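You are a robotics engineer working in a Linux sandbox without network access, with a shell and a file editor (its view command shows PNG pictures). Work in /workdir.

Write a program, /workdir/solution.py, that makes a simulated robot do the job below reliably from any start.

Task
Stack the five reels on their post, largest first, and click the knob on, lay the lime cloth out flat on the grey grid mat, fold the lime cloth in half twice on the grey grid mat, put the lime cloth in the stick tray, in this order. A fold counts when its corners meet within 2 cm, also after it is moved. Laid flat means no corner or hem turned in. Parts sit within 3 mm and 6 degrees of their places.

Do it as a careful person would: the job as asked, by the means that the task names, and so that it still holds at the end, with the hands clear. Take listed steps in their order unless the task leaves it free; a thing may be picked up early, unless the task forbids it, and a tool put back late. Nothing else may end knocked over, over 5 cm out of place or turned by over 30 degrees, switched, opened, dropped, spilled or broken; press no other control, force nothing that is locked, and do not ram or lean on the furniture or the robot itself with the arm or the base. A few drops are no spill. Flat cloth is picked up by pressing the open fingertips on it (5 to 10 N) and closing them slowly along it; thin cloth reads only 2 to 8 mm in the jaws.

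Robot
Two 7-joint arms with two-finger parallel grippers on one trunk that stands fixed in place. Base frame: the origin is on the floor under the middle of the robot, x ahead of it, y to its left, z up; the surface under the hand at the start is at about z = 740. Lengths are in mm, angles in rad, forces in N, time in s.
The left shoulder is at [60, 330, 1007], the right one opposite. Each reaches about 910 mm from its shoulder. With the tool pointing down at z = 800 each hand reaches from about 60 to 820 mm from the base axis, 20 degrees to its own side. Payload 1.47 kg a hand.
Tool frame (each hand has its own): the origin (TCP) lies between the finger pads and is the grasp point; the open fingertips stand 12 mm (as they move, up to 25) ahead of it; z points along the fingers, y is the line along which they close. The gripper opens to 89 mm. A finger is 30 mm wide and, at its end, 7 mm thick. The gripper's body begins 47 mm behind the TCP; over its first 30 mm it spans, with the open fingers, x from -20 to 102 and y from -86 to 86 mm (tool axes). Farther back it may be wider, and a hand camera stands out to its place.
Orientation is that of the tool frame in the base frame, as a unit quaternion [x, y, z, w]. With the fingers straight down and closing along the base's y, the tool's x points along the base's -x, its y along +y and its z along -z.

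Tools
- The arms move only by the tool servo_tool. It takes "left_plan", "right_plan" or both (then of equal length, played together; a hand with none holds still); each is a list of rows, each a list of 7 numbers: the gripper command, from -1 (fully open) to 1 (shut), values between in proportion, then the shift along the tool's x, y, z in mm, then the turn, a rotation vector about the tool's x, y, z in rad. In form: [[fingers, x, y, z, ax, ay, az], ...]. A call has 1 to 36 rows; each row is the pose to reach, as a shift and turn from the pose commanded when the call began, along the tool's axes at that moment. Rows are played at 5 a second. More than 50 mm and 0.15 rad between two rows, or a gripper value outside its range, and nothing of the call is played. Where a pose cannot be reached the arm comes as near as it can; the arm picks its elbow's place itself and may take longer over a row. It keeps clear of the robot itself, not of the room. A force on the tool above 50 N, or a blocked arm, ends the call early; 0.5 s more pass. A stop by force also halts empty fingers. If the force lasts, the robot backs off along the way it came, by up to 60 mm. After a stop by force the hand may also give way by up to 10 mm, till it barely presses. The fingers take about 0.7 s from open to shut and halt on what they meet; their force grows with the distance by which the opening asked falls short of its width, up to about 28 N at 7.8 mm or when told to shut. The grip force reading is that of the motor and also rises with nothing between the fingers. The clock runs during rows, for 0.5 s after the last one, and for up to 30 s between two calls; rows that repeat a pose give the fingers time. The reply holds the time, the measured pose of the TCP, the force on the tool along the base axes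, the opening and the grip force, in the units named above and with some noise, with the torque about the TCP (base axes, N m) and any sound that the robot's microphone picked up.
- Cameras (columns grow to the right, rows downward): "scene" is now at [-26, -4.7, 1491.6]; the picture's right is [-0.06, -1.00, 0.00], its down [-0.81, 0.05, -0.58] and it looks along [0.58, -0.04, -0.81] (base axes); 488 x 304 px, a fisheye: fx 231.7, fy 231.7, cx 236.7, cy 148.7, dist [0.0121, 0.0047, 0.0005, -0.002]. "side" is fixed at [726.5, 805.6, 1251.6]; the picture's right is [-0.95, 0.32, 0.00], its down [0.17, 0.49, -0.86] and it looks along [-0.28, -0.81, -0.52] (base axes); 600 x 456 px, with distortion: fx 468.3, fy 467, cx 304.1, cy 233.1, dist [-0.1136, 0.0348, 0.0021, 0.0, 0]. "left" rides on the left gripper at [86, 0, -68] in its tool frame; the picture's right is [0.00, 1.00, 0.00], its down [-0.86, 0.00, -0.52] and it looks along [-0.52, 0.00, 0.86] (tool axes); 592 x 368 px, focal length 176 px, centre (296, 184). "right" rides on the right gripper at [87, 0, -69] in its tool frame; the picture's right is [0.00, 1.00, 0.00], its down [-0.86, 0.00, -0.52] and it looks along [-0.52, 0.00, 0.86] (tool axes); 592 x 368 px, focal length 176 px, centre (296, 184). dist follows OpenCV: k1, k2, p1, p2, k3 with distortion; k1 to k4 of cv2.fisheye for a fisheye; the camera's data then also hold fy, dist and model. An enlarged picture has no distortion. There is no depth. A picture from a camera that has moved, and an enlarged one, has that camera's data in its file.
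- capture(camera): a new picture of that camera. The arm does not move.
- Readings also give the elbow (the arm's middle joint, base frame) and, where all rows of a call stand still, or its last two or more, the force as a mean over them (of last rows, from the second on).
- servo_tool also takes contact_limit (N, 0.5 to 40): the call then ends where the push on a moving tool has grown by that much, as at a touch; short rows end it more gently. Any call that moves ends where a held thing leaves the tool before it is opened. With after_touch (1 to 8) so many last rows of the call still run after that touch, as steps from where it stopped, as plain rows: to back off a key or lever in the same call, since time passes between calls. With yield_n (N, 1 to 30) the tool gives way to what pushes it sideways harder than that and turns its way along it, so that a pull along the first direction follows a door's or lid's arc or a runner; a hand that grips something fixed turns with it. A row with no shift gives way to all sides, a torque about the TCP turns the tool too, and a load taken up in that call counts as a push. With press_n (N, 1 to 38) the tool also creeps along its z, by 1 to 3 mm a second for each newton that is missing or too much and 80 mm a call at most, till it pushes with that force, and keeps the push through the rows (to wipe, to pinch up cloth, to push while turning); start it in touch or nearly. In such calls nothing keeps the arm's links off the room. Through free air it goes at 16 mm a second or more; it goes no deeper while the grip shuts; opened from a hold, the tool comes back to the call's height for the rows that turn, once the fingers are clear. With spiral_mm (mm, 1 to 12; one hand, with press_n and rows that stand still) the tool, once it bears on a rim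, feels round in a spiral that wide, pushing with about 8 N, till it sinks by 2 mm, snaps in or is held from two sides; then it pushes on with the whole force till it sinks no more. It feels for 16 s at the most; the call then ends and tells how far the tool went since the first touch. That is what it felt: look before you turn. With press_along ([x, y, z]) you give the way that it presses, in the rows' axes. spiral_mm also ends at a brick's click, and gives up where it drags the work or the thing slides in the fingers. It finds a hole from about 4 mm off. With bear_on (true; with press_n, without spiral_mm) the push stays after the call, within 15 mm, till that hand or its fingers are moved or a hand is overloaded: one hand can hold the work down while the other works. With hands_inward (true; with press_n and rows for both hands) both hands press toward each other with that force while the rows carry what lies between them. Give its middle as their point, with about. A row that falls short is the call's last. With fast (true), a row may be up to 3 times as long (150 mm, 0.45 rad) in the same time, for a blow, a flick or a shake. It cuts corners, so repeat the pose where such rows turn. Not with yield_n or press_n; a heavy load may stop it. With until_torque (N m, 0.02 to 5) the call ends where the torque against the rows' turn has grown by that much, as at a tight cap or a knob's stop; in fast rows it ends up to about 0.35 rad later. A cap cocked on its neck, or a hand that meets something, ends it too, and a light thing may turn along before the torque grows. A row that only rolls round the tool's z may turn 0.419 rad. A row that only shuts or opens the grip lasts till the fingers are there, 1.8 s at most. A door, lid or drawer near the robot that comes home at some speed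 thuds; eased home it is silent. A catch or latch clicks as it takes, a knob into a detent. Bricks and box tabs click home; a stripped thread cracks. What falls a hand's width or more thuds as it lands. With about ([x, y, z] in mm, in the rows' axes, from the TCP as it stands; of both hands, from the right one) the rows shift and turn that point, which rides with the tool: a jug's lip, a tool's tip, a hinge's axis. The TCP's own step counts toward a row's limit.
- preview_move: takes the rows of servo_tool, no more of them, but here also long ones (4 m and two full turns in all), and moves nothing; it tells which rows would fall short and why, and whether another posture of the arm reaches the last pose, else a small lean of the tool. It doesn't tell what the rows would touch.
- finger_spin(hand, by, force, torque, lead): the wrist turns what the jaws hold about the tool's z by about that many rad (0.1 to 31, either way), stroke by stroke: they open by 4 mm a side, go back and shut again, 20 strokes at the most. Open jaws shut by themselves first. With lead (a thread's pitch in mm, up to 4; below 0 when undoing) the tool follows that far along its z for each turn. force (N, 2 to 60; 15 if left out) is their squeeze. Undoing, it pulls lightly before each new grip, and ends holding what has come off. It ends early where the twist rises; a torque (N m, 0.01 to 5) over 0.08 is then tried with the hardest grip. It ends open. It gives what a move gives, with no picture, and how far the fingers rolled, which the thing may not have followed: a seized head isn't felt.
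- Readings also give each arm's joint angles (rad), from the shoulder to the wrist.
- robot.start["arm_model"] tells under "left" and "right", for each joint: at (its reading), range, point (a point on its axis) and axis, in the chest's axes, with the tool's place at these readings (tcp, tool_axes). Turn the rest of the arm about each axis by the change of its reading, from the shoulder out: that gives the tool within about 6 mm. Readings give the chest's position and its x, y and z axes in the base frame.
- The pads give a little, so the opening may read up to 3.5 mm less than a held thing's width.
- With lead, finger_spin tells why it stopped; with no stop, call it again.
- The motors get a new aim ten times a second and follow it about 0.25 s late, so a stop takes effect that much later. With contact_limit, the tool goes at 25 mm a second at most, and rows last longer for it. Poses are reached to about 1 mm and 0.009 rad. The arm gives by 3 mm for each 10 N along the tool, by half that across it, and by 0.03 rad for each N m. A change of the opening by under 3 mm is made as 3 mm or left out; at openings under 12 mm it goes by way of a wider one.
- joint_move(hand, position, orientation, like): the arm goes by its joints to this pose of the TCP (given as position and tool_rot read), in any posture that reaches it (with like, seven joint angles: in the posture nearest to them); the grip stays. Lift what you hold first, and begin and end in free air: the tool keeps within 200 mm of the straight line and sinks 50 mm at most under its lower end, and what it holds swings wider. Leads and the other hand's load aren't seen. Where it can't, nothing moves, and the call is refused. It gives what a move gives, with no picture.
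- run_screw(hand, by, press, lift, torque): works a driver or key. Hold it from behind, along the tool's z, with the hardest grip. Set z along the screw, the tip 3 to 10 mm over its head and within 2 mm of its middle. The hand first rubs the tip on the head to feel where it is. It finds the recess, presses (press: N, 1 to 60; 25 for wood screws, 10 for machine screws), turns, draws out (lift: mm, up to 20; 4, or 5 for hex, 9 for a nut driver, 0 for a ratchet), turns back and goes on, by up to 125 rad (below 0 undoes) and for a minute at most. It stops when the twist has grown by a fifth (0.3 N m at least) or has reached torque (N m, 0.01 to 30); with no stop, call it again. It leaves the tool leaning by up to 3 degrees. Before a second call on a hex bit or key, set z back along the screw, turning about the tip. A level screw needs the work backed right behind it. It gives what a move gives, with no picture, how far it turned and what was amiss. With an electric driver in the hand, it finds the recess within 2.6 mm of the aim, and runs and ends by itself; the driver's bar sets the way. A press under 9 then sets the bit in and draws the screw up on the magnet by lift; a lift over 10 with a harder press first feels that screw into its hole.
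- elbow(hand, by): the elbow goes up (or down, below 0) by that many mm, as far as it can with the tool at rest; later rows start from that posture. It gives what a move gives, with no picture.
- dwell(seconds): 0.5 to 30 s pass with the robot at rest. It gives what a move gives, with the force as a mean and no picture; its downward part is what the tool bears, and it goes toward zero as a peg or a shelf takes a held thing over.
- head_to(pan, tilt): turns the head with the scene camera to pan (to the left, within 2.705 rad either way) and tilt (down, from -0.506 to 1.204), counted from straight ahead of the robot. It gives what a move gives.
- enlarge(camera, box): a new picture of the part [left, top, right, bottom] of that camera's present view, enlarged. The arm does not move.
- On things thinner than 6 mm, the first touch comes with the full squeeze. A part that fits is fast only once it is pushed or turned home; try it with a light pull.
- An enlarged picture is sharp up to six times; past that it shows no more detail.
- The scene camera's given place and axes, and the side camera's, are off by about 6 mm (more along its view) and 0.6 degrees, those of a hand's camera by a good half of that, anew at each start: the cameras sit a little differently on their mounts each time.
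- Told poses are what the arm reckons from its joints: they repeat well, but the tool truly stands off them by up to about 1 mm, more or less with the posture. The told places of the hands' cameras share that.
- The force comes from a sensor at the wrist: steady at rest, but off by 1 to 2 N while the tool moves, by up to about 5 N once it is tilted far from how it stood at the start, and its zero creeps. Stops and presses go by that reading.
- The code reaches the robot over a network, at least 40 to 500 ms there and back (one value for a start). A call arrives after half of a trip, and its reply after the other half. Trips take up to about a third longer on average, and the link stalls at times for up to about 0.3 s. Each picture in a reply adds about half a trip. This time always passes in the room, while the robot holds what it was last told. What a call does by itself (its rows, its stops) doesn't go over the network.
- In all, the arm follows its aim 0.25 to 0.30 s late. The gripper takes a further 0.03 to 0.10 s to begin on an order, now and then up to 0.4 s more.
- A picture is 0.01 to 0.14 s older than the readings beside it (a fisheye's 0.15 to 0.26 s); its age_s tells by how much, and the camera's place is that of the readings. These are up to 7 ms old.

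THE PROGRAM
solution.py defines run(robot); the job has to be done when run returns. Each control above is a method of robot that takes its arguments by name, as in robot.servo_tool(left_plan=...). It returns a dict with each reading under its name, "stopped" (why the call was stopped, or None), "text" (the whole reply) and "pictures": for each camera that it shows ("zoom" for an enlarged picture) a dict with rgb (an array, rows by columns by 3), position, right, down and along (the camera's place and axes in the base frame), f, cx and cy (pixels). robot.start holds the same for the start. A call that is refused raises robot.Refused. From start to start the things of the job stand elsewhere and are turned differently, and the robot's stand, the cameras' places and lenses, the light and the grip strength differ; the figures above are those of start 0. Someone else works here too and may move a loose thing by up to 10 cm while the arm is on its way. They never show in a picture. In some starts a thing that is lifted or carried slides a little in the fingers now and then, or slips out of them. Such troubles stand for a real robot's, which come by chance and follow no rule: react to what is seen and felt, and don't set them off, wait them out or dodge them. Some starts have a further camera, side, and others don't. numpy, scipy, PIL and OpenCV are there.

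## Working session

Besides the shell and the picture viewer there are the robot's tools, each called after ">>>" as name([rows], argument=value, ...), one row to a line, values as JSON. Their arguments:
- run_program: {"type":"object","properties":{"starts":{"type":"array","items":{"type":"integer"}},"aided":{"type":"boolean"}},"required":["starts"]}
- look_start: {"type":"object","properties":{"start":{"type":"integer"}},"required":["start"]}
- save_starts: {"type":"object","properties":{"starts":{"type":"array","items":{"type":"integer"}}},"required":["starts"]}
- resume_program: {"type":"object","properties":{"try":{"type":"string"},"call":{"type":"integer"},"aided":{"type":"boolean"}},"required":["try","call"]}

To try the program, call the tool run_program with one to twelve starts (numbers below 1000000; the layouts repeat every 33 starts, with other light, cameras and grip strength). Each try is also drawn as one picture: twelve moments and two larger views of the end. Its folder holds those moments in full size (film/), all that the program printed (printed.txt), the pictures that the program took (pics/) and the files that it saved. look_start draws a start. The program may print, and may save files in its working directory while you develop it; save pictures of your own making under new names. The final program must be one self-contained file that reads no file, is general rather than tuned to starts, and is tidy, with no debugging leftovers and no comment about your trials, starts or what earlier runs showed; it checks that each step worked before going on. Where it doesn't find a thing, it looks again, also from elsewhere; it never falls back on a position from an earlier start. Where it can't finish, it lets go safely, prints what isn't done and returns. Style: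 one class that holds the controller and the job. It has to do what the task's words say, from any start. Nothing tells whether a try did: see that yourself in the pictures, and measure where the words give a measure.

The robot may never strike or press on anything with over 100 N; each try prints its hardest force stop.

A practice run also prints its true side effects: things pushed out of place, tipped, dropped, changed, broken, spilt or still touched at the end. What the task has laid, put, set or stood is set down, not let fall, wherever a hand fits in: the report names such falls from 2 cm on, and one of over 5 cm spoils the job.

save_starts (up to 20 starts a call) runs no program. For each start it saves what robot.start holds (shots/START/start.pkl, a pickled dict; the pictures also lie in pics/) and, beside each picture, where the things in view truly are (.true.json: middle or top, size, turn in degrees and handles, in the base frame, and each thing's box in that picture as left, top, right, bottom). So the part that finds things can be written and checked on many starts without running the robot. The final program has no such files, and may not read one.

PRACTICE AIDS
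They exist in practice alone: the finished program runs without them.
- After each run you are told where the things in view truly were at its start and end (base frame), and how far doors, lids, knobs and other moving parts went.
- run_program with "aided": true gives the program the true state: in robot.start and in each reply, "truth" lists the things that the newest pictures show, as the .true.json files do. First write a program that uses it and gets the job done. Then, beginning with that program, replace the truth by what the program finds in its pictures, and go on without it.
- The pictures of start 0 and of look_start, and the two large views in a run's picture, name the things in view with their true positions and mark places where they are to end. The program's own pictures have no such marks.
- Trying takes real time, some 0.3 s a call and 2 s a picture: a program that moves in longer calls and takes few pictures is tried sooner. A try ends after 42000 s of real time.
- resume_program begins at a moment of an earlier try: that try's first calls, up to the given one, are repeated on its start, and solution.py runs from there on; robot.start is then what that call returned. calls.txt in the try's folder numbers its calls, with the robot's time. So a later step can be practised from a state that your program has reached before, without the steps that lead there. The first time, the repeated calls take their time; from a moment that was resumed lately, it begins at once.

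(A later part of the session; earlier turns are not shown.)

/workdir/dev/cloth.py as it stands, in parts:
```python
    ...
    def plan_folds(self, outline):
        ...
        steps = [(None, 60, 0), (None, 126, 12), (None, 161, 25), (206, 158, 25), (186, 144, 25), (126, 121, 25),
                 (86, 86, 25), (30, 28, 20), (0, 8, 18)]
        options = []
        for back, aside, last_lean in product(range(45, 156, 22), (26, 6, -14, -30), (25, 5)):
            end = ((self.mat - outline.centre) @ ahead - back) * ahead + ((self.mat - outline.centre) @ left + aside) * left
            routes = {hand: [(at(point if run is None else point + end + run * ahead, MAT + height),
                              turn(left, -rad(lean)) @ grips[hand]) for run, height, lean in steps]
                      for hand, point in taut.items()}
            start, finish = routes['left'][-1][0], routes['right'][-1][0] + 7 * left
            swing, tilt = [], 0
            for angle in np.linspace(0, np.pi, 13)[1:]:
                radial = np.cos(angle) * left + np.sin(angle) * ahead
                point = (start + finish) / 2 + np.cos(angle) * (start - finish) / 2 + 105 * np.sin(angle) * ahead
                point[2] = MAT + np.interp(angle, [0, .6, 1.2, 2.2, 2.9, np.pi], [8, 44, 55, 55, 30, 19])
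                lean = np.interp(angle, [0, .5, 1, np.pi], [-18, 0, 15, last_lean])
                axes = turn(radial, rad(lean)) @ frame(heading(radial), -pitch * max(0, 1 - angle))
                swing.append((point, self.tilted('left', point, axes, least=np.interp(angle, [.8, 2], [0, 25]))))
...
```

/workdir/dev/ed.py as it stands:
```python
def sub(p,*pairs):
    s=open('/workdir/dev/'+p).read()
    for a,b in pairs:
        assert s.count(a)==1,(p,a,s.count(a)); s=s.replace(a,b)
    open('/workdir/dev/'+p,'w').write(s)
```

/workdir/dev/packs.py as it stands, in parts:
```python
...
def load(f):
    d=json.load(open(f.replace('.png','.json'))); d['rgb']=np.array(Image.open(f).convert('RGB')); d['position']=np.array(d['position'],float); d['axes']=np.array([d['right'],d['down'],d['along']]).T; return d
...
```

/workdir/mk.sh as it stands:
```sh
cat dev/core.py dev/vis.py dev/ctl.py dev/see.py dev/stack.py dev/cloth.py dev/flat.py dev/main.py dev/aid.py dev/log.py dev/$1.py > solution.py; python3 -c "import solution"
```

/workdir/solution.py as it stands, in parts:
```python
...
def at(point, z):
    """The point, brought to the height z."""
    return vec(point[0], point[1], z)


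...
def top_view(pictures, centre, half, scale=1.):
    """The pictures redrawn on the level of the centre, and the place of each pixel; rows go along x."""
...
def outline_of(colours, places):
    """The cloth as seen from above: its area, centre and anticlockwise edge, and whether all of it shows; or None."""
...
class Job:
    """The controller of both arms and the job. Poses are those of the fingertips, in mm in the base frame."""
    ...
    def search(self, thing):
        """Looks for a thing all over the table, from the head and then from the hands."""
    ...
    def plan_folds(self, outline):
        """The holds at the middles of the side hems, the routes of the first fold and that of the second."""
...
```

>>> run_program(starts=[150,151,152,153,154,155,156,157,158,159,160,161])

```text
start 150: the program ran to its end; ended at 523 s after 265 calls; force stops 0; side effects: none; picture: runs/095_start150/film.png
truly, at the start (base frame, mm): ribbon post middle [446.0, -254.0, 794.0], turned -83.0 degrees; purple satin reel middle [573.0, -582.0, 748.0], turned -124.0 degrees; orange satin reel middle [359.0, -8.0, 748.0], turned 4.0 degrees; red satin reel middle [705.0, -574.0, 748.0], turned -8.0 degrees; teal satin reel middle [565.0, 114.0, 748.0], turned 121.0 degrees; pink satin reel middle [472.0, -477.0, 748.0], turned -93.0 degrees; post knob middle [585.0, -464.0, 750.0], turned -1.0 degrees; lime cloth middle [689.0, -234.0, 742.0], its own corners [[512.0, -100.0, 743.0], [555.0, -399.0, 743.0], [856.0, -362.0, 743.0], [813.0, -63.0, 745.0]], 100% lying open; grey grid mat top [685.0, -255.0, 742.0], turned 90.0 degrees; stick tray top [735.0, 70.0, 744.0], turned -90.0 degrees; stick tray middle [735.0, 70.0, 752.0], turned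 -90.0 degrees; red tape gun middle [516.0, 394.0, 769.0], turned 10.0 degrees
truly, at the end (base frame, mm): ribbon post middle [446.0, -254.0, 794.0], turned -83.0 degrees; purple satin reel middle [446.0, -255.0, 764.0], turned -44.0 degrees; orange satin reel middle [447.0, -255.0, 780.0], turned -8.0 degrees; red satin reel middle [447.0, -255.0, 796.0], turned 37.0 degrees; teal satin reel middle [447.0, -255.0, 812.0], turned 108.0 degrees; pink satin reel middle [447.0, -255.0, 828.0], turned 13.0 degrees; post knob middle [446.0, -254.0, 847.0], turned 53.0 degrees; lime cloth middle [725.0, 66.0, 747.0], its own corners [[807.0, -6.0, 747.0], [795.0, -2.0, 745.0], [793.0, -4.0, 745.0], [799.0, -7.0, 745.0]], 27% lying open; grey grid mat top [685.0, -255.0, 742.0], turned 90.0 degrees; stick tray top [735.0, 70.0, 744.0], turned -90.0 degrees; brown shipping carton back bottom flap middle [458.0, 620.0, 752.0], turned to 0.0 degrees (shut 90.0, open 0.0); brown shipping carton right bottom flap middle [462.0, 585.0, 745.0], turned to -0.0 degrees (shut 90.0, open 0.0); brown shipping carton front bottom flap middle [458.0, 790.0, 742.0], turned to 0.0 degrees (shut 90.0, open 0.0)
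truly, parts that move: brown shipping carton back bottom flap turns from 90 (shut) to 0 (open) degrees: 0 at the start, 0 to 0 on the way, 0 at the end; brown shipping carton right bottom flap turns from 90 (shut) to 0 (open) degrees: -0 at the start, -0 to -0 on the way, -0 at the end; brown shipping carton front bottom flap turns from 90 (shut) to 0 (open) degrees: 0 at the start, 0 to 0 on the way, 0 at the end; brown shipping carton left bottom flap turns from 90 (shut) to 0 (open) degrees: 0 at the start, 0 to 0 on the way, 0 at the end; brown shipping carton right top flap turns from 90 (shut) to 0 (open) degrees: -0 at the start, -0 to -0 on the way, -0 at the end

start 151: the program ran to its end; ended at 415 s after 261 calls; force stops 0; side effects: none; picture: runs/095_start151/film.png
truly, at the start (base frame, mm): ribbon post middle [381.0, -161.0, 794.0], turned -79.0 degrees; purple satin reel middle [400.0, -346.0, 748.0], turned -32.0 degrees; orange satin reel middle [400.0, 155.0, 748.0], turned 39.0 degrees; red satin reel middle [385.0, -506.0, 748.0], turned -175.0 degrees; teal satin reel middle [487.0, 138.0, 748.0], turned -142.0 degrees; pink satin reel middle [623.0, -517.0, 748.0], turned 162.0 degrees; post knob middle [659.0, -446.0, 750.0], turned -150.0 degrees; lime cloth middle [635.0, -229.0, 742.0], its own corners [[490.0, -61.0, 743.0], [468.0, -362.0, 743.0], [770.0, -391.0, 743.0], [793.0, -89.0, 745.0]], 100% lying open; grey grid mat top [635.0, -205.0, 742.0], turned 90.0 degrees; stick tray top [734.0, 135.0, 744.0], turned -94.0 degrees
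truly, at the end (base frame, mm): ribbon post middle [381.0, -161.0, 794.0], turned -79.0 degrees; purple satin reel middle [382.0, -161.0, 764.0], turned -30.0 degrees; orange satin reel middle [382.0, -161.0, 780.0], turned 61.0 degrees; red satin reel middle [382.0, -161.0, 796.0], turned 12.0 degrees; teal satin reel middle [382.0, -161.0, 812.0], turned -116.0 degrees; pink satin reel middle [382.0, -161.0, 828.0], turned -114.0 degrees; post knob middle [381.0, -161.0, 847.0], turned -92.0 degrees; lime cloth middle [732.0, 129.0, 748.0], its own corners [[798.0, 51.0, 748.0], [797.0, 59.0, 745.0], [796.0, 42.0, 745.0], [802.0, 59.0, 746.0]], 29% lying open; grey grid mat top [635.0, -205.0, 742.0], turned 90.0 degrees; stick tray top [734.0, 135.0, 744.0], turned -94.0 degrees; brown shipping carton back bottom flap middle [408.0, 670.0, 752.0], turned to 0.0 degrees (shut 90.0, open 0.0); brown shipping carton right bottom flap middle [412.0, 635.0, 745.0], turned to -0.0 degrees (shut 90.0, open 0.0); brown shipping carton back wall middle [502.0, 670.0, 752.0], turned to 178.0 degrees (shut 90.0, open 0.0); brown shipping carton front bottom flap middle [408.0, 840.0, 742.0], turned to 0.0 degrees (shut 90.0, open 0.0)
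truly, parts that move: brown shipping carton back bottom flap turns from 90 (shut) to 0 (open) degrees: 0 at the start, 0 to 0 on the way, 0 at the end; brown shipping carton right bottom flap turns from 90 (shut) to 0 (open) degrees: -0 at the start, -0 to -0 on the way, -0 at the end; brown shipping carton back wall turns from 90 (shut) to 0 (open) degrees: 178 at the start, 178 to 178 on the way, 178 at the end; brown shipping carton front bottom flap turns from 90 (shut) to 0 (open) degrees: 0 at the start, 0 to 0 on the way, 0 at the end; brown shipping carton left bottom flap turns from 90 (shut) to 0 (open) degrees: 0 at the start, 0 to 0 on the way, 0 at the end; brown shipping carton right wall turns from 90 (shut) to 0 (open) degrees: 2 at the start, 2 to 2 on the way, 2 at the end; brown shipping carton right top flap turns from 90 (shut) to 0 (open) degrees: -0 at the start, -0 to -0 on the way, -0 at the end

start 152: the program ran to its end; ended at 463 s after 292 calls; force stops 0; side effects: none; picture: runs/095_start152/film.png
truly, at the start (base frame, mm): ribbon post middle [435.0, 60.0, 796.0], turned -76.0 degrees; purple satin reel middle [653.0, -374.0, 748.0], turned -37.0 degrees; orange satin reel middle [523.0, 171.0, 748.0], turned -86.0 degrees; red satin reel middle [356.0, -84.0, 748.0], turned -81.0 degrees; teal satin reel middle [445.0, 289.0, 748.0], turned -83.0 degrees; pink satin reel middle [861.0, -256.0, 748.0], turned -114.0 degrees; post knob middle [352.0, -408.0, 750.0], turned -128.0 degrees; lime cloth middle [658.0, -146.0, 742.0], its own corners [[457.0, -54.0, 743.0], [563.0, -337.0, 741.0], [849.0, -236.0, 741.0], [743.0, 47.0, 745.0]], 100% lying open; grey grid mat top [635.0, -105.0, 742.0],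 turned 90.0 degrees; stick tray top [701.0, 238.0, 744.0], turned -98.0 degrees; stick tray middle [701.0, 238.0, 752.0], turned -98.0 degrees
truly, at the end (base frame, mm): ribbon post middle [430.0, 59.0, 795.0], turned -75.0 degrees; purple satin reel middle [431.0, 59.0, 765.0], turned 13.0 degrees; orange satin reel middle [431.0, 58.0, 781.0], turned -106.0 degrees; red satin reel middle [430.0, 59.0, 797.0], turned -56.0 degrees; teal satin reel middle [429.0, 59.0, 813.0], turned -99.0 degrees; pink satin reel middle [428.0, 58.0, 829.0], turned -56.0 degrees; post knob middle [428.0, 59.0, 848.0], turned -95.0 degrees; lime cloth middle [697.0, 237.0, 747.0], its own corners [[764.0, 159.0, 748.0], [765.0, 161.0, 745.0], [765.0, 158.0, 746.0], [752.0, 160.0, 747.0]], 27% lying open; grey grid mat top [635.0, -105.0, 742.0], turned 90.0 degrees; stick tray top [701.0, 238.0, 744.0], turned -98.0 degrees; brown shipping carton right bottom flap middle [412.0, 735.0, 745.0], turned to -0.0 degrees (shut 90.0, open 0.0); brown shipping carton back bottom flap middle [408.0, 770.0, 752.0], turned to 0.0 degrees (shut 90.0, open 0.0); red tape gun middle [466.0, 544.0, 769.0], turned 10.0 degrees
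truly, parts that move: brown shipping carton right bottom flap turns from 90 (shut) to 0 (open) degrees: -0 at the start, -0 to -0 on the way, -0 at the end; brown shipping carton back bottom flap turns from 90 (shut) to 0 (open) degrees: 0 at the start, 0 to 0 on the way, 0 at the end; brown shipping carton back wall turns from 90 (shut) to 0 (open) degrees: 178 at the start, 178 to 178 on the way, 178 at the end; brown shipping carton right top flap turns from 90 (shut) to 0 (open) degrees: -0 at the start, -0 to -0 on the way, -0 at the end

start 153: the program ran to its end; ended at 479 s after 275 calls; force stops 0; side effects: none; picture: runs/095_start153/film.png
truly, at the start (base frame, mm): ribbon post middle [347.0, 21.0, 794.0], turned 173.0 degrees; purple satin reel middle [508.0, -355.0, 748.0], turned 118.0 degrees; orange satin reel middle [338.0, 195.0, 748.0], turned -85.0 degrees; red satin reel middle [354.0, -192.0, 748.0], turned 7.0 degrees; teal satin reel middle [518.0, 346.0, 748.0], turned 27.0 degrees; pink satin reel middle [639.0, -334.0, 748.0], turned -146.0 degrees; post knob middle [577.0, -296.0, 750.0], turned 92.0 degrees; lime cloth middle [607.0, -85.0, 742.0], its own corners [[404.0, 4.0, 741.0], [516.0, -277.0, 741.0], [800.0, -171.0, 743.0], [688.0, 110.0, 745.0]], 100% lying open; grey grid mat top [635.0, -55.0, 742.0], turned 90.0 degrees; stick tray top [736.0, 294.0, 744.0], turned -91.0 degrees; stick tray middle [736.0, 294.0, 752.0], turned -91.0 degrees
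truly, at the end (base frame, mm): ribbon post middle [347.0, 18.0, 794.0], turned 173.0 degrees; purple satin reel middle [346.0, 18.0, 764.0], turned 149.0 degrees; orange satin reel middle [347.0, 18.0, 780.0], turned -95.0 degrees; red satin reel middle [347.0, 18.0, 796.0], turned 34.0 degrees; teal satin reel middle [347.0, 18.0, 812.0], turned -20.0 degrees; pink satin reel middle [347.0, 18.0, 828.0], turned -99.0 degrees; post knob middle [347.0, 18.0, 847.0], turned 148.0 degrees; lime cloth middle [737.0, 289.0, 747.0], its own corners [[818.0, 224.0, 747.0], [817.0, 226.0, 745.0], [817.0, 223.0, 745.0], [810.0, 226.0, 746.0]], 26% lying open; grey grid mat top [635.0, -55.0, 742.0], turned 90.0 degrees; stick tray top [736.0, 294.0, 744.0], turned -91.0 degrees; brown shipping carton right bottom flap middle [412.0, 785.0, 745.0], turned to -0.0 degrees (shut 90.0, open 0.0); red tape gun middle [466.0, 594.0, 769.0], turned 10.0 degrees; brown shipping carton back bottom flap middle [408.0, 820.0, 752.0], turned to 0.0 degrees (shut 90.0, open 0.0)
truly, parts that move: brown shipping carton right bottom flap turns from 90 (shut) to 0 (open) degrees: -0 at the start, -0 to -0 on the way, -0 at the end; brown shipping carton back bottom flap turns from 90 (shut) to 0 (open) degrees: 0 at the start, 0 to 0 on the way, 0 at the end; brown shipping carton right top flap turns from 90 (shut) to 0 (open) degrees: -0 at the start, -0 to -0 on the way, -0 at the end

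start 154: the program ran to its end; ended at 453 s after 287 calls; force stops 0; side effects: none; picture: runs/095_start154/film.png
truly, at the start (base frame, mm): ribbon post middle [395.0, -245.0, 794.0], turned 93.0 degrees; purple satin reel middle [550.0, -498.0, 748.0], turned -56.0 degrees; orange satin reel middle [385.0, -111.0, 748.0], turned -160.0 degrees; red satin reel middle [405.0, -333.0, 748.0], turned -122.0 degrees; teal satin reel middle [381.0, 47.0, 748.0], turned -11.0 degrees; pink satin reel middle [481.0, -330.0, 748.0], turned -99.0 degrees; post knob middle [720.0, -520.0, 750.0], turned 20.0 degrees; lime cloth middle [691.0, -236.0, 742.0], its own corners [[540.0, -74.0, 743.0], [530.0, -376.0, 743.0], [833.0, -391.0, 743.0], [843.0, -89.0, 745.0]], 100% lying open; grey grid mat top [685.0, -255.0, 742.0], turned 90.0 degrees; stick tray top [773.0, 78.0, 744.0], turned -95.0 degrees
truly, at the end (base frame, mm): ribbon post middle [396.0, -245.0, 794.0], turned 93.0 degrees; purple satin reel middle [395.0, -245.0, 764.0], turned 15.0 degrees; orange satin reel middle [396.0, -245.0, 780.0], turned -160.0 degrees; red satin reel middle [396.0, -244.0, 796.0], turned -179.0 degrees; teal satin reel middle [396.0, -244.0, 812.0], turned 2.0 degrees; pink satin reel middle [396.0, -244.0, 828.0], turned -83.0 degrees; post knob middle [396.0, -245.0, 847.0], turned 77.0 degrees; lime cloth middle [775.0, 66.0, 747.0], its own corners [[862.0, 0.0, 748.0], [850.0, 3.0, 745.0], [851.0, 1.0, 746.0], [852.0, -2.0, 747.0]], 28% lying open; grey grid mat top [685.0, -255.0, 742.0], turned 90.0 degrees; stick tray top [773.0, 78.0, 744.0], turned -95.0 degrees; brown shipping carton back bottom flap middle [458.0, 620.0, 752.0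], turned to 0.0 degrees (shut 90.0, open 0.0); brown shipping carton right bottom flap middle [462.0, 585.0, 745.0], turned to -0.0 degrees (shut 90.0, open 0.0); brown shipping carton front bottom flap middle [458.0, 790.0, 742.0], turned to 0.0 degrees (shut 90.0, open 0.0)
truly, parts that move: brown shipping carton back bottom flap turns from 90 (shut) to 0 (open) degrees: 0 at the start, 0 to 0 on the way, 0 at the end; brown shipping carton right bottom flap turns from 90 (shut) to 0 (open) degrees: -0 at the start, -0 to -0 on the way, -0 at the end; brown shipping carton front bottom flap turns from 90 (shut) to 0 (open) degrees: 0 at the start, 0 to 0 on the way, 0 at the end; brown shipping carton left bottom flap turns from 90 (shut) to 0 (open) degrees: 0 at the start, 0 to 0 on the way, 0 at the end; brown shipping carton right top flap turns from 90 (shut) to 0 (open) degrees: -0 at the start, -0 to -0 on the way, -0 at the end

start 155: the program ran to its end; ended at 500 s after 264 calls; force stops 0; side effects: none; picture: runs/095_start155/film.png
truly, at the start (base frame, mm): ribbon post middle [498.0, 167.0, 794.0], turned 51.0 degrees; purple satin reel middle [648.0, -529.0, 748.0], turned -128.0 degrees; orange satin reel middle [436.0, -114.0, 749.0], turned -13.0 degrees; red satin reel middle [330.0, -198.0, 748.0], turned 79.0 degrees; teal satin reel middle [410.0, 65.0, 748.0], turned 4.0 degrees; pink satin reel middle [701.0, -427.0, 748.0], turned -45.0 degrees; post knob middle [373.0, -319.0, 750.0], turned 112.0 degrees; lime cloth middle [638.0, -185.0, 742.0], its own corners [[454.0, -62.0, 743.0], [515.0, -358.0, 741.0], [812.0, -303.0, 743.0], [752.0, -7.0, 745.0]], 100% lying open; grey grid mat top [635.0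, -155.0, 742.0], turned 90.0 degrees; stick tray top [689.0, 183.0, 744.0], turned -90.0 degrees
truly, at the end (base frame, mm): ribbon post middle [499.0, 166.0, 794.0], turned 53.0 degrees; purple satin reel middle [499.0, 165.0, 764.0], turned -61.0 degrees; orange satin reel middle [498.0, 165.0, 780.0], turned 29.0 degrees; red satin reel middle [499.0, 166.0, 796.0], turned 137.0 degrees; teal satin reel middle [498.0, 166.0, 812.0], turned 10.0 degrees; pink satin reel middle [498.0, 166.0, 828.0], turned 22.0 degrees; post knob middle [499.0, 166.0, 847.0], turned 134.0 degrees; lime cloth middle [683.0, 177.0, 747.0], its own corners [[763.0, 104.0, 747.0], [756.0, 109.0, 745.0], [756.0, 107.0, 746.0], [750.0, 102.0, 746.0]], 27% lying open; grey grid mat top [635.0, -155.0, 742.0], turned 90.0 degrees; stick tray top [689.0, 183.0, 744.0], turned -90.0 degrees; brown shipping carton back bottom flap middle [408.0, 720.0, 752.0], turned to 0.0 degrees (shut 90.0, open 0.0); brown shipping carton right bottom flap middle [412.0, 685.0, 745.0], turned to -0.0 degrees (shut 90.0, open 0.0); red tape gun middle [466.0, 494.0, 769.0], turned 10.0 degrees; brown shipping carton back wall middle [502.0, 720.0, 752.0], turned to 178.0 degrees (shut 90.0, open 0.0)
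truly, parts that move: brown shipping carton back bottom flap turns from 90 (shut) to 0 (open) degrees: 0 at the start, 0 to 0 on the way, 0 at the end; brown shipping carton right bottom flap turns from 90 (shut) to 0 (open) degrees: -0 at the start, -0 to -0 on the way, -0 at the end; brown shipping carton back wall turns from 90 (shut) to 0 (open) degrees: 178 at the start, 178 to 178 on the way, 178 at the end; brown shipping carton right top flap turns from 90 (shut) to 0 (open) degrees: -0 at the start, -0 to -0 on the way, -0 at the end

start 156: the program ran to its end; ended at 445 s after 268 calls; force stops 0; side effects: none; picture: runs/095_start156/film.png
truly, at the start (base frame, mm): ribbon post middle [403.0, 238.0, 794.0], turned -21.0 degrees; purple satin reel middle [418.0, -137.0, 748.0], turned 73.0 degrees; orange satin reel middle [428.0, 348.0, 748.0], turned -56.0 degrees; red satin reel middle [392.0, -28.0, 748.0], turned 97.0 degrees; teal satin reel middle [502.0, 220.0, 748.0], turned 122.0 degrees; pink satin reel middle [402.0, -341.0, 748.0], turned -4.0 degrees; post knob middle [612.0, -298.0, 750.0], turned 24.0 degrees; lime cloth middle [647.0, -67.0, 742.0], its own corners [[445.0, 25.0, 743.0], [552.0, -257.0, 741.0], [838.0, -156.0, 742.0], [731.0, 127.0, 745.0]], 100% lying open; grey grid mat top [635.0, -55.0, 742.0], turned 90.0 degrees; stick tray top [697.0, 287.0, 744.0], turned -84.0 degrees
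truly, at the end (base frame, mm): ribbon post middle [404.0, 238.0, 794.0], turned -21.0 degrees; purple satin reel middle [404.0, 237.0, 764.0], turned 157.0 degrees; orange satin reel middle [404.0, 237.0, 780.0], turned -28.0 degrees; red satin reel middle [404.0, 237.0, 796.0], turned 168.0 degrees; teal satin reel middle [403.0, 238.0, 812.0], turned 90.0 degrees; pink satin reel middle [404.0, 237.0, 828.0], turned 81.0 degrees; post knob middle [404.0, 238.0, 847.0], turned 82.0 degrees; lime cloth middle [696.0, 285.0, 748.0], its own corners [[787.0, 232.0, 748.0], [781.0, 230.0, 745.0], [782.0, 227.0, 746.0], [775.0, 231.0, 747.0]], 27% lying open; grey grid mat top [635.0, -55.0, 742.0], turned 90.0 degrees; stick tray top [697.0, 287.0, 744.0], turned -84.0 degrees; brown shipping carton right bottom flap middle [412.0, 785.0, 745.0], turned to -0.0 degrees (shut 90.0, open 0.0); red tape gun middle [466.0, 594.0, 769.0], turned 10.0 degrees; brown shipping carton back bottom flap middle [408.0, 820.0, 752.0], turned to 0.0 degrees (shut 90.0, open 0.0)
truly, parts that move: brown shipping carton right bottom flap turns from 90 (shut) to 0 (open) degrees: -0 at the start, -0 to -0 on the way, -0 at the end; brown shipping carton back bottom flap turns from 90 (shut) to 0 (open) degrees: 0 at the start, 0 to 0 on the way, 0 at the end; brown shipping carton right top flap turns from 90 (shut) to 0 (open) degrees: -0 at the start, -0 to -0 on the way, -0 at the end; brown shipping carton back top flap turns from 90 (shut) to 0 (open) degrees: 0 at the start, 0 to 0 on the way, 0 at the end

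start 157: the program ran to its end; ended at 465 s after 266 calls; force stops 0; side effects: none; picture: runs/095_start157/film.png
truly, at the start (base frame, mm): ribbon post middle [421.0, 17.0, 794.0], turned 49.0 degrees; purple satin reel middle [843.0, -373.0, 748.0], turned 139.0 degrees; orange satin reel middle [486.0, 150.0, 748.0], turned -52.0 degrees; red satin reel middle [452.0, -397.0, 748.0], turned 21.0 degrees; teal satin reel middle [374.0, 204.0, 748.0], turned -35.0 degrees; pink satin reel middle [459.0, -284.0, 748.0], turned 67.0 degrees; post knob middle [685.0, -377.0, 750.0], turned 138.0 degrees; lime cloth middle [698.0, -117.0, 742.0], its own corners [[499.0, -19.0, 743.0], [597.0, -305.0, 742.0], [886.0, -213.0, 743.0], [789.0, 73.0, 745.0]], 100% lying open; grey grid mat top [685.0, -105.0, 742.0], turned 90.0 degrees; stick tray top [731.0, 225.0, 744.0], turned -93.0 degrees; stick tray middle [731.0, 225.0, 752.0], turned -93.0 degrees; yellow painting t-shirt middle [640.0, -719.0, 765.0], its own corners (two of the hem, then the upper outer ends) [[630.0, -742.0, 741.0], [624.0, -719.0, 793.0], [590.0, -803.0, 741.0], [600.0, -623.0, 741.0]], the middle of its top edge [767.0, -780.0, 747.0], 21% lying open
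truly, at the end (base frame, mm): ribbon post middle [421.0, 14.0, 794.0], turned 48.0 degrees; purple satin reel middle [421.0, 14.0, 764.0], turned -179.0 degrees; orange satin reel middle [421.0, 14.0, 780.0], turned -57.0 degrees; red satin reel middle [421.0, 14.0, 796.0], turned 153.0 degrees; teal satin reel middle [421.0, 14.0, 812.0], turned -35.0 degrees; pink satin reel middle [421.0, 14.0, 828.0], turned 91.0 degrees; post knob middle [421.0, 14.0, 847.0], turned -169.0 degrees; lime cloth middle [730.0, 214.0, 748.0], its own corners [[810.0, 143.0, 748.0], [806.0, 149.0, 745.0], [807.0, 146.0, 746.0], [797.0, 142.0, 747.0]], 27% lying open; grey grid mat top [685.0, -105.0, 742.0], turned 90.0 degrees; stick tray top [731.0, 225.0, 744.0], turned -93.0 degrees; brown shipping carton right bottom flap middle [462.0, 735.0, 745.0], turned to -0.0 degrees (shut 90.0, open 0.0); brown shipping carton back bottom flap middle [458.0, 770.0, 752.0], turned to 0.0 degrees (shut 90.0, open 0.0)
truly, parts that move: brown shipping carton right bottom flap turns from 90 (shut) to 0 (open) degrees: -0 at the start, -0 to -0 on the way, -0 at the end; brown shipping carton back bottom flap turns from 90 (shut) to 0 (open) degrees: 0 at the start, 0 to 0 on the way, 0 at the end; brown shipping carton right top flap turns from 90 (shut) to 0 (open) degrees: -0 at the start, -0 to -0 on the way, -0 at the end

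start 158: the program ran to its end; ended at 486 s after 280 calls; force stops 0; side effects: none; picture: runs/095_start158/film.png
truly, at the start (base frame, mm): ribbon post middle [398.0, -158.0, 794.0], turned 105.0 degrees; purple satin reel middle [882.0, -304.0, 748.0], turned 32.0 degrees; orange satin reel middle [383.0, 9.0, 748.0], turned -22.0 degrees; red satin reel middle [321.0, -265.0, 748.0], turned 156.0 degrees; teal satin reel middle [494.0, 87.0, 748.0], turned -157.0 degrees; pink satin reel middle [550.0, -495.0, 748.0], turned 30.0 degrees; post knob middle [729.0, -546.0, 750.0], turned 110.0 degrees; lime cloth middle [655.0, -234.0, 742.0], its own corners [[454.0, -142.0, 743.0], [560.0, -425.0, 741.0], [846.0, -324.0, 741.0], [740.0, -41.0, 745.0]], 100% lying open; grey grid mat top [635.0, -205.0, 742.0], turned 90.0 degrees; stick tray top [676.0, 125.0, 744.0], turned -92.0 degrees; stick tray middle [676.0, 125.0, 752.0], turned -92.0 degrees; red tape gun middle [466.0, 444.0, 769.0], turned 10.0 degrees
truly, at the end (base frame, mm): ribbon post middle [398.0, -158.0, 794.0], turned 105.0 degrees; purple satin reel middle [398.0, -158.0, 764.0], turned 100.0 degrees; orange satin reel middle [397.0, -157.0, 780.0], turned -21.0 degrees; red satin reel middle [397.0, -157.0, 796.0], turned 160.0 degrees; teal satin reel middle [397.0, -158.0, 812.0], turned 151.0 degrees; pink satin reel middle [397.0, -158.0, 828.0], turned 92.0 degrees; post knob middle [398.0, -158.0, 847.0], turned 160.0 degrees; lime cloth middle [672.0, 113.0, 747.0], its own corners [[752.0, 39.0, 747.0], [744.0, 46.0, 745.0], [744.0, 43.0, 746.0], [737.0, 39.0, 746.0]], 27% lying open; grey grid mat top [635.0, -205.0, 742.0], turned 90.0 degrees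; stick tray top [676.0, 125.0, 744.0], turned -92.0 degrees; brown shipping carton back bottom flap middle [408.0, 670.0, 752.0], turned to 0.0 degrees (shut 90.0, open 0.0); brown shipping carton right bottom flap middle [412.0, 635.0, 745.0], turned to -0.0 degrees (shut 90.0, open 0.0); brown shipping carton back wall middle [502.0, 670.0, 752.0], turned to 178.0 degrees (shut 90.0, open 0.0)
truly, parts that move: brown shipping carton back bottom flap turns from 90 (shut) to 0 (open) degrees: 0 at the start, 0 to 0 on the way, 0 at the end; brown shipping carton right bottom flap turns from 90 (shut) to 0 (open) degrees: -0 at the start, -0 to -0 on the way, -0 at the end; brown shipping carton back wall turns from 90 (shut) to 0 (open) degrees: 178 at the start, 178 to 178 on the way, 178 at the end; brown shipping carton front bottom flap turns from 90 (shut) to 0 (open) degrees: 0 at the start, 0 to 0 on the way, 0 at the end; brown shipping carton left bottom flap turns from 90 (shut) to 0 (open) degrees: 0 at the start, 0 to 0 on the way, 0 at the end; brown shipping carton right wall turns from 90 (shut) to 0 (open) degrees: 2 at the start, 2 to 2 on the way, 2 at the end; brown shipping carton right top flap turns from 90 (shut) to 0 (open) degrees: -0 at the start, -0 to -0 on the way, -0 at the end

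start 159: the program ran to its end; ended at 508 s after 288 calls; force stops 0; side effects: none; picture: runs/095_start159/film.png
truly, at the start (base frame, mm): ribbon post middle [396.0, -38.0, 794.0], turned -177.0 degrees; purple satin reel middle [541.0, -501.0, 748.0], turned 142.0 degrees; orange satin reel middle [464.0, 53.0, 748.0], turned 159.0 degrees; red satin reel middle [727.0, -457.0, 748.0], turned -161.0 degrees; teal satin reel middle [432.0, 162.0, 748.0], turned 38.0 degrees; pink satin reel middle [394.0, -276.0, 748.0], turned -139.0 degrees; post knob middle [580.0, -425.0, 750.0], turned 94.0 degrees; lime cloth middle [622.0, -207.0, 754.0], its own corners [[525.0, -123.0, 743.0], [541.0, -335.0, 743.0], [730.0, -275.0, 743.0], [668.0, -84.0, 743.0]], 45% lying open; grey grid mat top [635.0, -205.0, 742.0], turned 90.0 degrees; stick tray top [657.0, 69.0, 745.0], turned 162.0 degrees; stick tray middle [657.0, 69.0, 753.0], turned 162.0 degrees; red tape gun middle [466.0, 444.0, 769.0], turned 10.0 degrees
truly, at the end (base frame, mm): ribbon post middle [396.0, -38.0, 794.0], turned -177.0 degrees; purple satin reel middle [396.0, -38.0, 764.0], turned -145.0 degrees; orange satin reel middle [396.0, -37.0, 780.0], turned 141.0 degrees; red satin reel middle [396.0, -37.0, 796.0], turned -103.0 degrees; teal satin reel middle [396.0, -38.0, 812.0], turned 35.0 degrees; pink satin reel middle [396.0, -37.0, 828.0], turned -126.0 degrees; post knob middle [396.0, -38.0, 847.0], turned 153.0 degrees; lime cloth middle [659.0, 58.0, 749.0], its own corners [[724.0, -22.0, 749.0], [717.0, -21.0, 747.0], [718.0, -23.0, 748.0], [710.0, -25.0, 748.0]], 27% lying open; grey grid mat top [635.0, -205.0, 742.0], turned 90.0 degrees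; stick tray top [657.0, 69.0, 745.0], turned 162.0 degrees; brown shipping carton back bottom flap middle [408.0, 670.0, 752.0], turned to 0.0 degrees (shut 90.0, open 0.0); brown shipping carton right bottom flap middle [412.0, 635.0, 745.0], turned to -0.0 degrees (shut 90.0, open 0.0); brown shipping carton back wall middle [502.0, 670.0, 752.0], turned to 178.0 degrees (shut 90.0, open 0.0); brown shipping carton front bottom flap middle [408.0, 840.0, 742.0], turned to 0.0 degrees (shut 90.0, open 0.0)
truly, parts that move: brown shipping carton back bottom flap turns from 90 (shut) to 0 (open) degrees: 0 at the start, 0 to 0 on the way, 0 at the end; brown shipping carton right bottom flap turns from 90 (shut) to 0 (open) degrees: -0 at the start, -0 to -0 on the way, -0 at the end; brown shipping carton back wall turns from 90 (shut) to 0 (open) degrees: 178 at the start, 178 to 178 on the way, 178 at the end; brown shipping carton front bottom flap turns from 90 (shut) to 0 (open) degrees: 0 at the start, 0 to 0 on the way, 0 at the end; brown shipping carton left bottom flap turns from 90 (shut) to 0 (open) degrees: 0 at the start, 0 to 0 on the way, 0 at the end; brown shipping carton right wall turns from 90 (shut) to 0 (open) degrees: 2 at the start, 2 to 2 on the way, 2 at the end

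start 160: the program ran to its end; ended at 468 s after 313 calls; force stops 0; side effects: none; picture: runs/095_start160/film.png
truly, at the start (base frame, mm): ribbon post middle [381.0, -201.0, 794.0], turned -102.0 degrees; purple satin reel middle [841.0, -571.0, 748.0], turned 166.0 degrees; orange satin reel middle [320.0, -40.0, 748.0], turned -173.0 degrees; red satin reel middle [899.0, -433.0, 748.0], turned -151.0 degrees; teal satin reel middle [495.0, 13.0, 748.0], turned -178.0 degrees; pink satin reel middle [768.0, -547.0, 748.0], turned 93.0 degrees; post knob middle [696.0, -520.0, 750.0], turned 30.0 degrees; lime cloth middle [671.0, -199.0, 742.0], its own corners [[488.0, -74.0, 743.0], [545.0, -371.0, 743.0], [844.0, -319.0, 741.0], [786.0, -23.0, 743.0]], 100% lying open; grey grid mat top [635.0, -255.0, 742.0], turned 90.0 degrees; stick tray top [665.0, 82.0, 744.0], turned -85.0 degrees; stick tray middle [665.0, 82.0, 752.0], turned -85.0 degrees
truly, at the end (base frame, mm): ribbon post middle [382.0, -201.0, 794.0], turned -102.0 degrees; purple satin reel middle [382.0, -201.0, 764.0], turned -117.0 degrees; orange satin reel middle [382.0, -202.0, 780.0], turned -172.0 degrees; red satin reel middle [382.0, -202.0, 796.0], turned -61.0 degrees; teal satin reel middle [382.0, -201.0, 812.0], turned 153.0 degrees; pink satin reel middle [382.0, -201.0, 828.0], turned 164.0 degrees; post knob middle [382.0, -201.0, 847.0], turned 85.0 degrees; lime cloth middle [664.0, 71.0, 747.0], its own corners [[754.0, 10.0, 747.0], [746.0, 15.0, 745.0], [745.0, 12.0, 745.0], [740.0, 7.0, 746.0]], 27% lying open; grey grid mat top [635.0, -255.0, 742.0], turned 90.0 degrees; stick tray top [665.0, 82.0, 744.0], turned -85.0 degrees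; brown shipping carton back bottom flap middle [408.0, 620.0, 752.0], turned to 0.0 degrees (shut 90.0, open 0.0); brown shipping carton right bottom flap middle [412.0, 585.0, 745.0], turned to -0.0 degrees (shut 90.0, open 0.0); brown shipping carton front bottom flap middle [408.0, 790.0, 742.0], turned to 0.0 degrees (shut 90.0, open 0.0); brown shipping carton left bottom flap middle [412.0, 825.0, 749.0], turned to 0.0 degrees (shut 90.0, open 0.0); brown shipping carton back wall middle [502.0, 620.0, 752.0], turned to 178.0 degrees (shut 90.0, open 0.0)
truly, parts that move: brown shipping carton back bottom flap turns from 90 (shut) to 0 (open) degrees: 0 at the start, 0 to 0 on the way, 0 at the end; brown shipping carton right bottom flap turns from 90 (shut) to 0 (open) degrees: -0 at the start, -0 to -0 on the way, -0 at the end; brown shipping carton front bottom flap turns from 90 (shut) to 0 (open) degrees: 0 at the start, 0 to 0 on the way, 0 at the end; brown shipping carton left bottom flap turns from 90 (shut) to 0 (open) degrees: 0 at the start, 0 to 0 on the way, 0 at the end; brown shipping carton back wall turns from 90 (shut) to 0 (open) degrees: 178 at the start, 178 to 178 on the way, 178 at the end; brown shipping carton right wall turns from 90 (shut) to 0 (open) degrees: 2 at the start, 2 to 2 on the way, 2 at the end; brown shipping carton right top flap turns from 90 (shut) to 0 (open) degrees: -0 at the start, -0 to -0 on the way, -0 at the end

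start 161: the program ran to its end; ended at 416 s after 267 calls; force stops 0; side effects: none; picture: runs/095_start161/film.png
truly, at the start (base frame, mm): ribbon post middle [392.0, -116.0, 794.0], turned -53.0 degrees; purple satin reel middle [568.0, -551.0, 748.0], turned 104.0 degrees; orange satin reel middle [402.0, -4.0, 748.0], turned -169.0 degrees; red satin reel middle [398.0, -257.0, 748.0], turned 54.0 degrees; teal satin reel middle [495.0, 47.0, 748.0], turned -125.0 degrees; pink satin reel middle [496.0, -475.0, 748.0], turned -34.0 degrees; post knob middle [902.0, -314.0, 750.0], turned 48.0 degrees; lime cloth middle [683.0, -212.0, 742.0], its own corners [[512.0, -70.0, 743.0], [541.0, -371.0, 743.0], [844.0, -347.0, 741.0], [815.0, -47.0, 745.0]], 100% lying open; grey grid mat top [635.0, -205.0, 742.0], turned 90.0 degrees; stick tray top [687.0, 145.0, 744.0], turned -86.0 degrees; stick tray middle [687.0, 145.0, 752.0], turned -86.0 degrees; red tape gun middle [466.0, 444.0, 769.0], turned 10.0 degrees
truly, at the end (base frame, mm): ribbon post middle [393.0, -117.0, 794.0], turned -53.0 degrees; purple satin reel middle [394.0, -117.0, 764.0], turned -155.0 degrees; orange satin reel middle [393.0, -117.0, 780.0], turned -178.0 degrees; red satin reel middle [392.0, -117.0, 796.0], turned 60.0 degrees; teal satin reel middle [392.0, -117.0, 812.0], turned -149.0 degrees; pink satin reel middle [392.0, -117.0, 828.0], turned 34.0 degrees; post knob middle [393.0, -117.0, 847.0], turned 122.0 degrees; lime cloth middle [681.0, 137.0, 747.0], its own corners [[769.0, 73.0, 747.0], [760.0, 78.0, 745.0], [760.0, 74.0, 746.0], [755.0, 70.0, 746.0]], 27% lying open; grey grid mat top [635.0, -205.0, 742.0], turned 90.0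 degrees; stick tray top [687.0, 145.0, 744.0], turned -86.0 degrees; brown shipping carton back bottom flap middle [408.0, 670.0, 752.0], turned to 0.0 degrees (shut 90.0, open 0.0); brown shipping carton right bottom flap middle [412.0, 635.0, 745.0], turned to -0.0 degrees (shut 90.0, open 0.0); brown shipping carton back wall middle [502.0, 670.0, 752.0], turned to 178.0 degrees (shut 90.0, open 0.0)
truly, parts that move: brown shipping carton back bottom flap turns from 90 (shut) to 0 (open) degrees: 0 at the start, 0 to 0 on the way, 0 at the end; brown shipping carton right bottom flap turns from 90 (shut) to 0 (open) degrees: -0 at the start, -0 to -0 on the way, -0 at the end; brown shipping carton back wall turns from 90 (shut) to 0 (open) degrees: 178 at the start, 178 to 178 on the way, 178 at the end; brown shipping carton front bottom flap turns from 90 (shut) to 0 (open) degrees: 0 at the start, 0 to 0 on the way, 0 at the end; brown shipping carton left bottom flap turns from 90 (shut) to 0 (open) degrees: 0 at the start, 0 to 0 on the way, 0 at the end; brown shipping carton right wall turns from 90 (shut) to 0 (open) degrees: 2 at the start, 2 to 2 on the way, 2 at the end; brown shipping carton right top flap turns from 90 (shut) to 0 (open) degrees: -0 at the start, -0 to -0 on the way, -0 at the end; brown shipping carton back top flap turns from 90 (shut) to 0 (open) degrees: 0 at the start, 0 to 0 on the way, 0 at the end
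```

```bash
cd /workdir
for d in runs/094_start* runs/095_start*; do echo -n "${d: -3}:$(grep -c head_to $d/calls.txt) "; done; echo
cat > /tmp/t7.py <<'E'
import sys,pickle,glob,re; sys.path.insert(0,'/workdir')
import solution as S; from solution import *
sys.modules['solution']=S
class U(pickle.Unpickler):
    def find_class(s,m,n):
        try: return getattr(S,n) if hasattr(S,n) and m not in('functools','types') and not m.startswith('numpy') else super().find_class(m,n)
        except Exception: return super().find_class(m,n)
for d in sorted(glob.glob('/workdir/runs/085_start*')):
    if '118' in d: continue
    L=U(open(d+'/lay.pkl','rb')).load(); sh=U(open(d+'/shots.pkl','rb')).load()
    j=Job.__new__(Job); j.__dict__.update(L)
    s=[s for s in sh if s['tag']==230][-1]; o=outline_of(*top_view([s['pic']],at(s['at'],743),270))
    holds,routes,swing=j.plan_folds(o); ax=swing[-1][1]
    t=open(d+'/printed.txt').read(); 
    print(d[-3:],j.mat[:2].round(),'pitch %.0f'%np.degrees(np.arccos(-holds['left'][1][2,2])),'endz',ax[:,2].round(2),'end',(swing[-1][0]-j.mat)[:2].round(),re.search(r'pack.*gap (.*)',t).group(1),re.search(r'F1 (.*)',t).group(1))
E
python3 /tmp/t7.py
```

```text
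138:2 139:2 140:2 141:4 142:16 143:2 144:2 145:3 146:3 147:2 148:2 149:2 150:2 151:2 152:3 153:2 154:3 155:2 156:2 157:2 158:2 159:2 160:4 161:2 
113 [686. -55.] pitch 0 endz [ 0.69 -0.22 -0.69] end [ -69. -116.] 10 [[-2, -7], [-8, -6], [-2, -2]] [[55, 161], [54, 159], [65, -137], [64, -139]]
114 [ 637. -206.] pitch 0 endz [ 0.61 -0.31 -0.73] end [-159. -133.] 13 [[3, -12], [-9, -10], [0, -4]] [[-29, 146], [-32, 142], [-24, -157], [-24, -160]]
115 [ 687. -105.] pitch 0 endz [ 0.68 -0.25 -0.69] end [-74. -96.] 11 [[3, -10], [-8, -7], [0, -5]] [[41, 185], [36, 180], [43, -118], [43, -121]]
116 [ 685. -206.] pitch 4 endz [ 0.64 -0.26 -0.72] end [-151. -104.] 11 [[1, -11], [-7, -9], [0, -4]] [[-41, 185], [-44, 179], [-15, -117], [-16, -120]]
117 [ 684. -254.] pitch 16 endz [ 0.37 -0.39 -0.85] end [-136.  -94.] 18 [[-4, -17], [-7, -17], [-1, -3]] [[-2, 189], [-7, 183], [-2, -114], [-3, -118]]
119 [ 638. -107.] pitch 0 endz [ 0.67 -0.24 -0.7 ] end [-51. -94.] 13 [[0, -6], [-10, -8], [-1, -4]] [[85, 179], [84, 176], [84, -119], [83, -123]]
120 [635. -53.] pitch 0 endz [ 0.68 -0.24 -0.69] end [-48. -94.] 10 [[3, -4], [-7, -1], [1, -4]] [[81, 185], [77, 181], [87, -118], [88, -121]]
121 [ 687. -255.] pitch 16 endz [ 0.34 -0.37 -0.87] end [-157.  -95.] 15 [[-5, -14], [-5, -11], [-1, -3]] [[-27, 185], [-31, 181], [-23, -118], [-23, -120]]
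122 [ 636. -152.] pitch 0 endz [ 0.65 -0.27 -0.71] end [-92. -94.] 9 [[4, 0], [-4, 3], [2, -4]] [[39, 182], [35, 177], [41, -121], [43, -124]]
123 [635. -55.] pitch 0 endz [ 0.68 -0.24 -0.69] end [-48. -94.] 9 [[0, -9], [-6, -4], [0, -2]] [[81, 186], [78, 181], [86, -117], [86, -120]]
124 [ 687. -104.] pitch 0 endz [ 0.67 -0.25 -0.69] end [-92. -95.] 13 [[3, -9], [-9, -6], [0, -3]] [[39, 185], [34, 181], [43, -118], [43, -121]]
```

```bash
cd /workdir; python3 - <<'E'
import sys; sys.path.insert(0,'dev')
from ed import sub
sub('cloth.py',("routes['right'][-1][0] + 7 * left","routes['right'][-1][0] + (7.5 + 20 * pitch) * left"))
E
sh mk.sh e43
```

```text
(no output)
```

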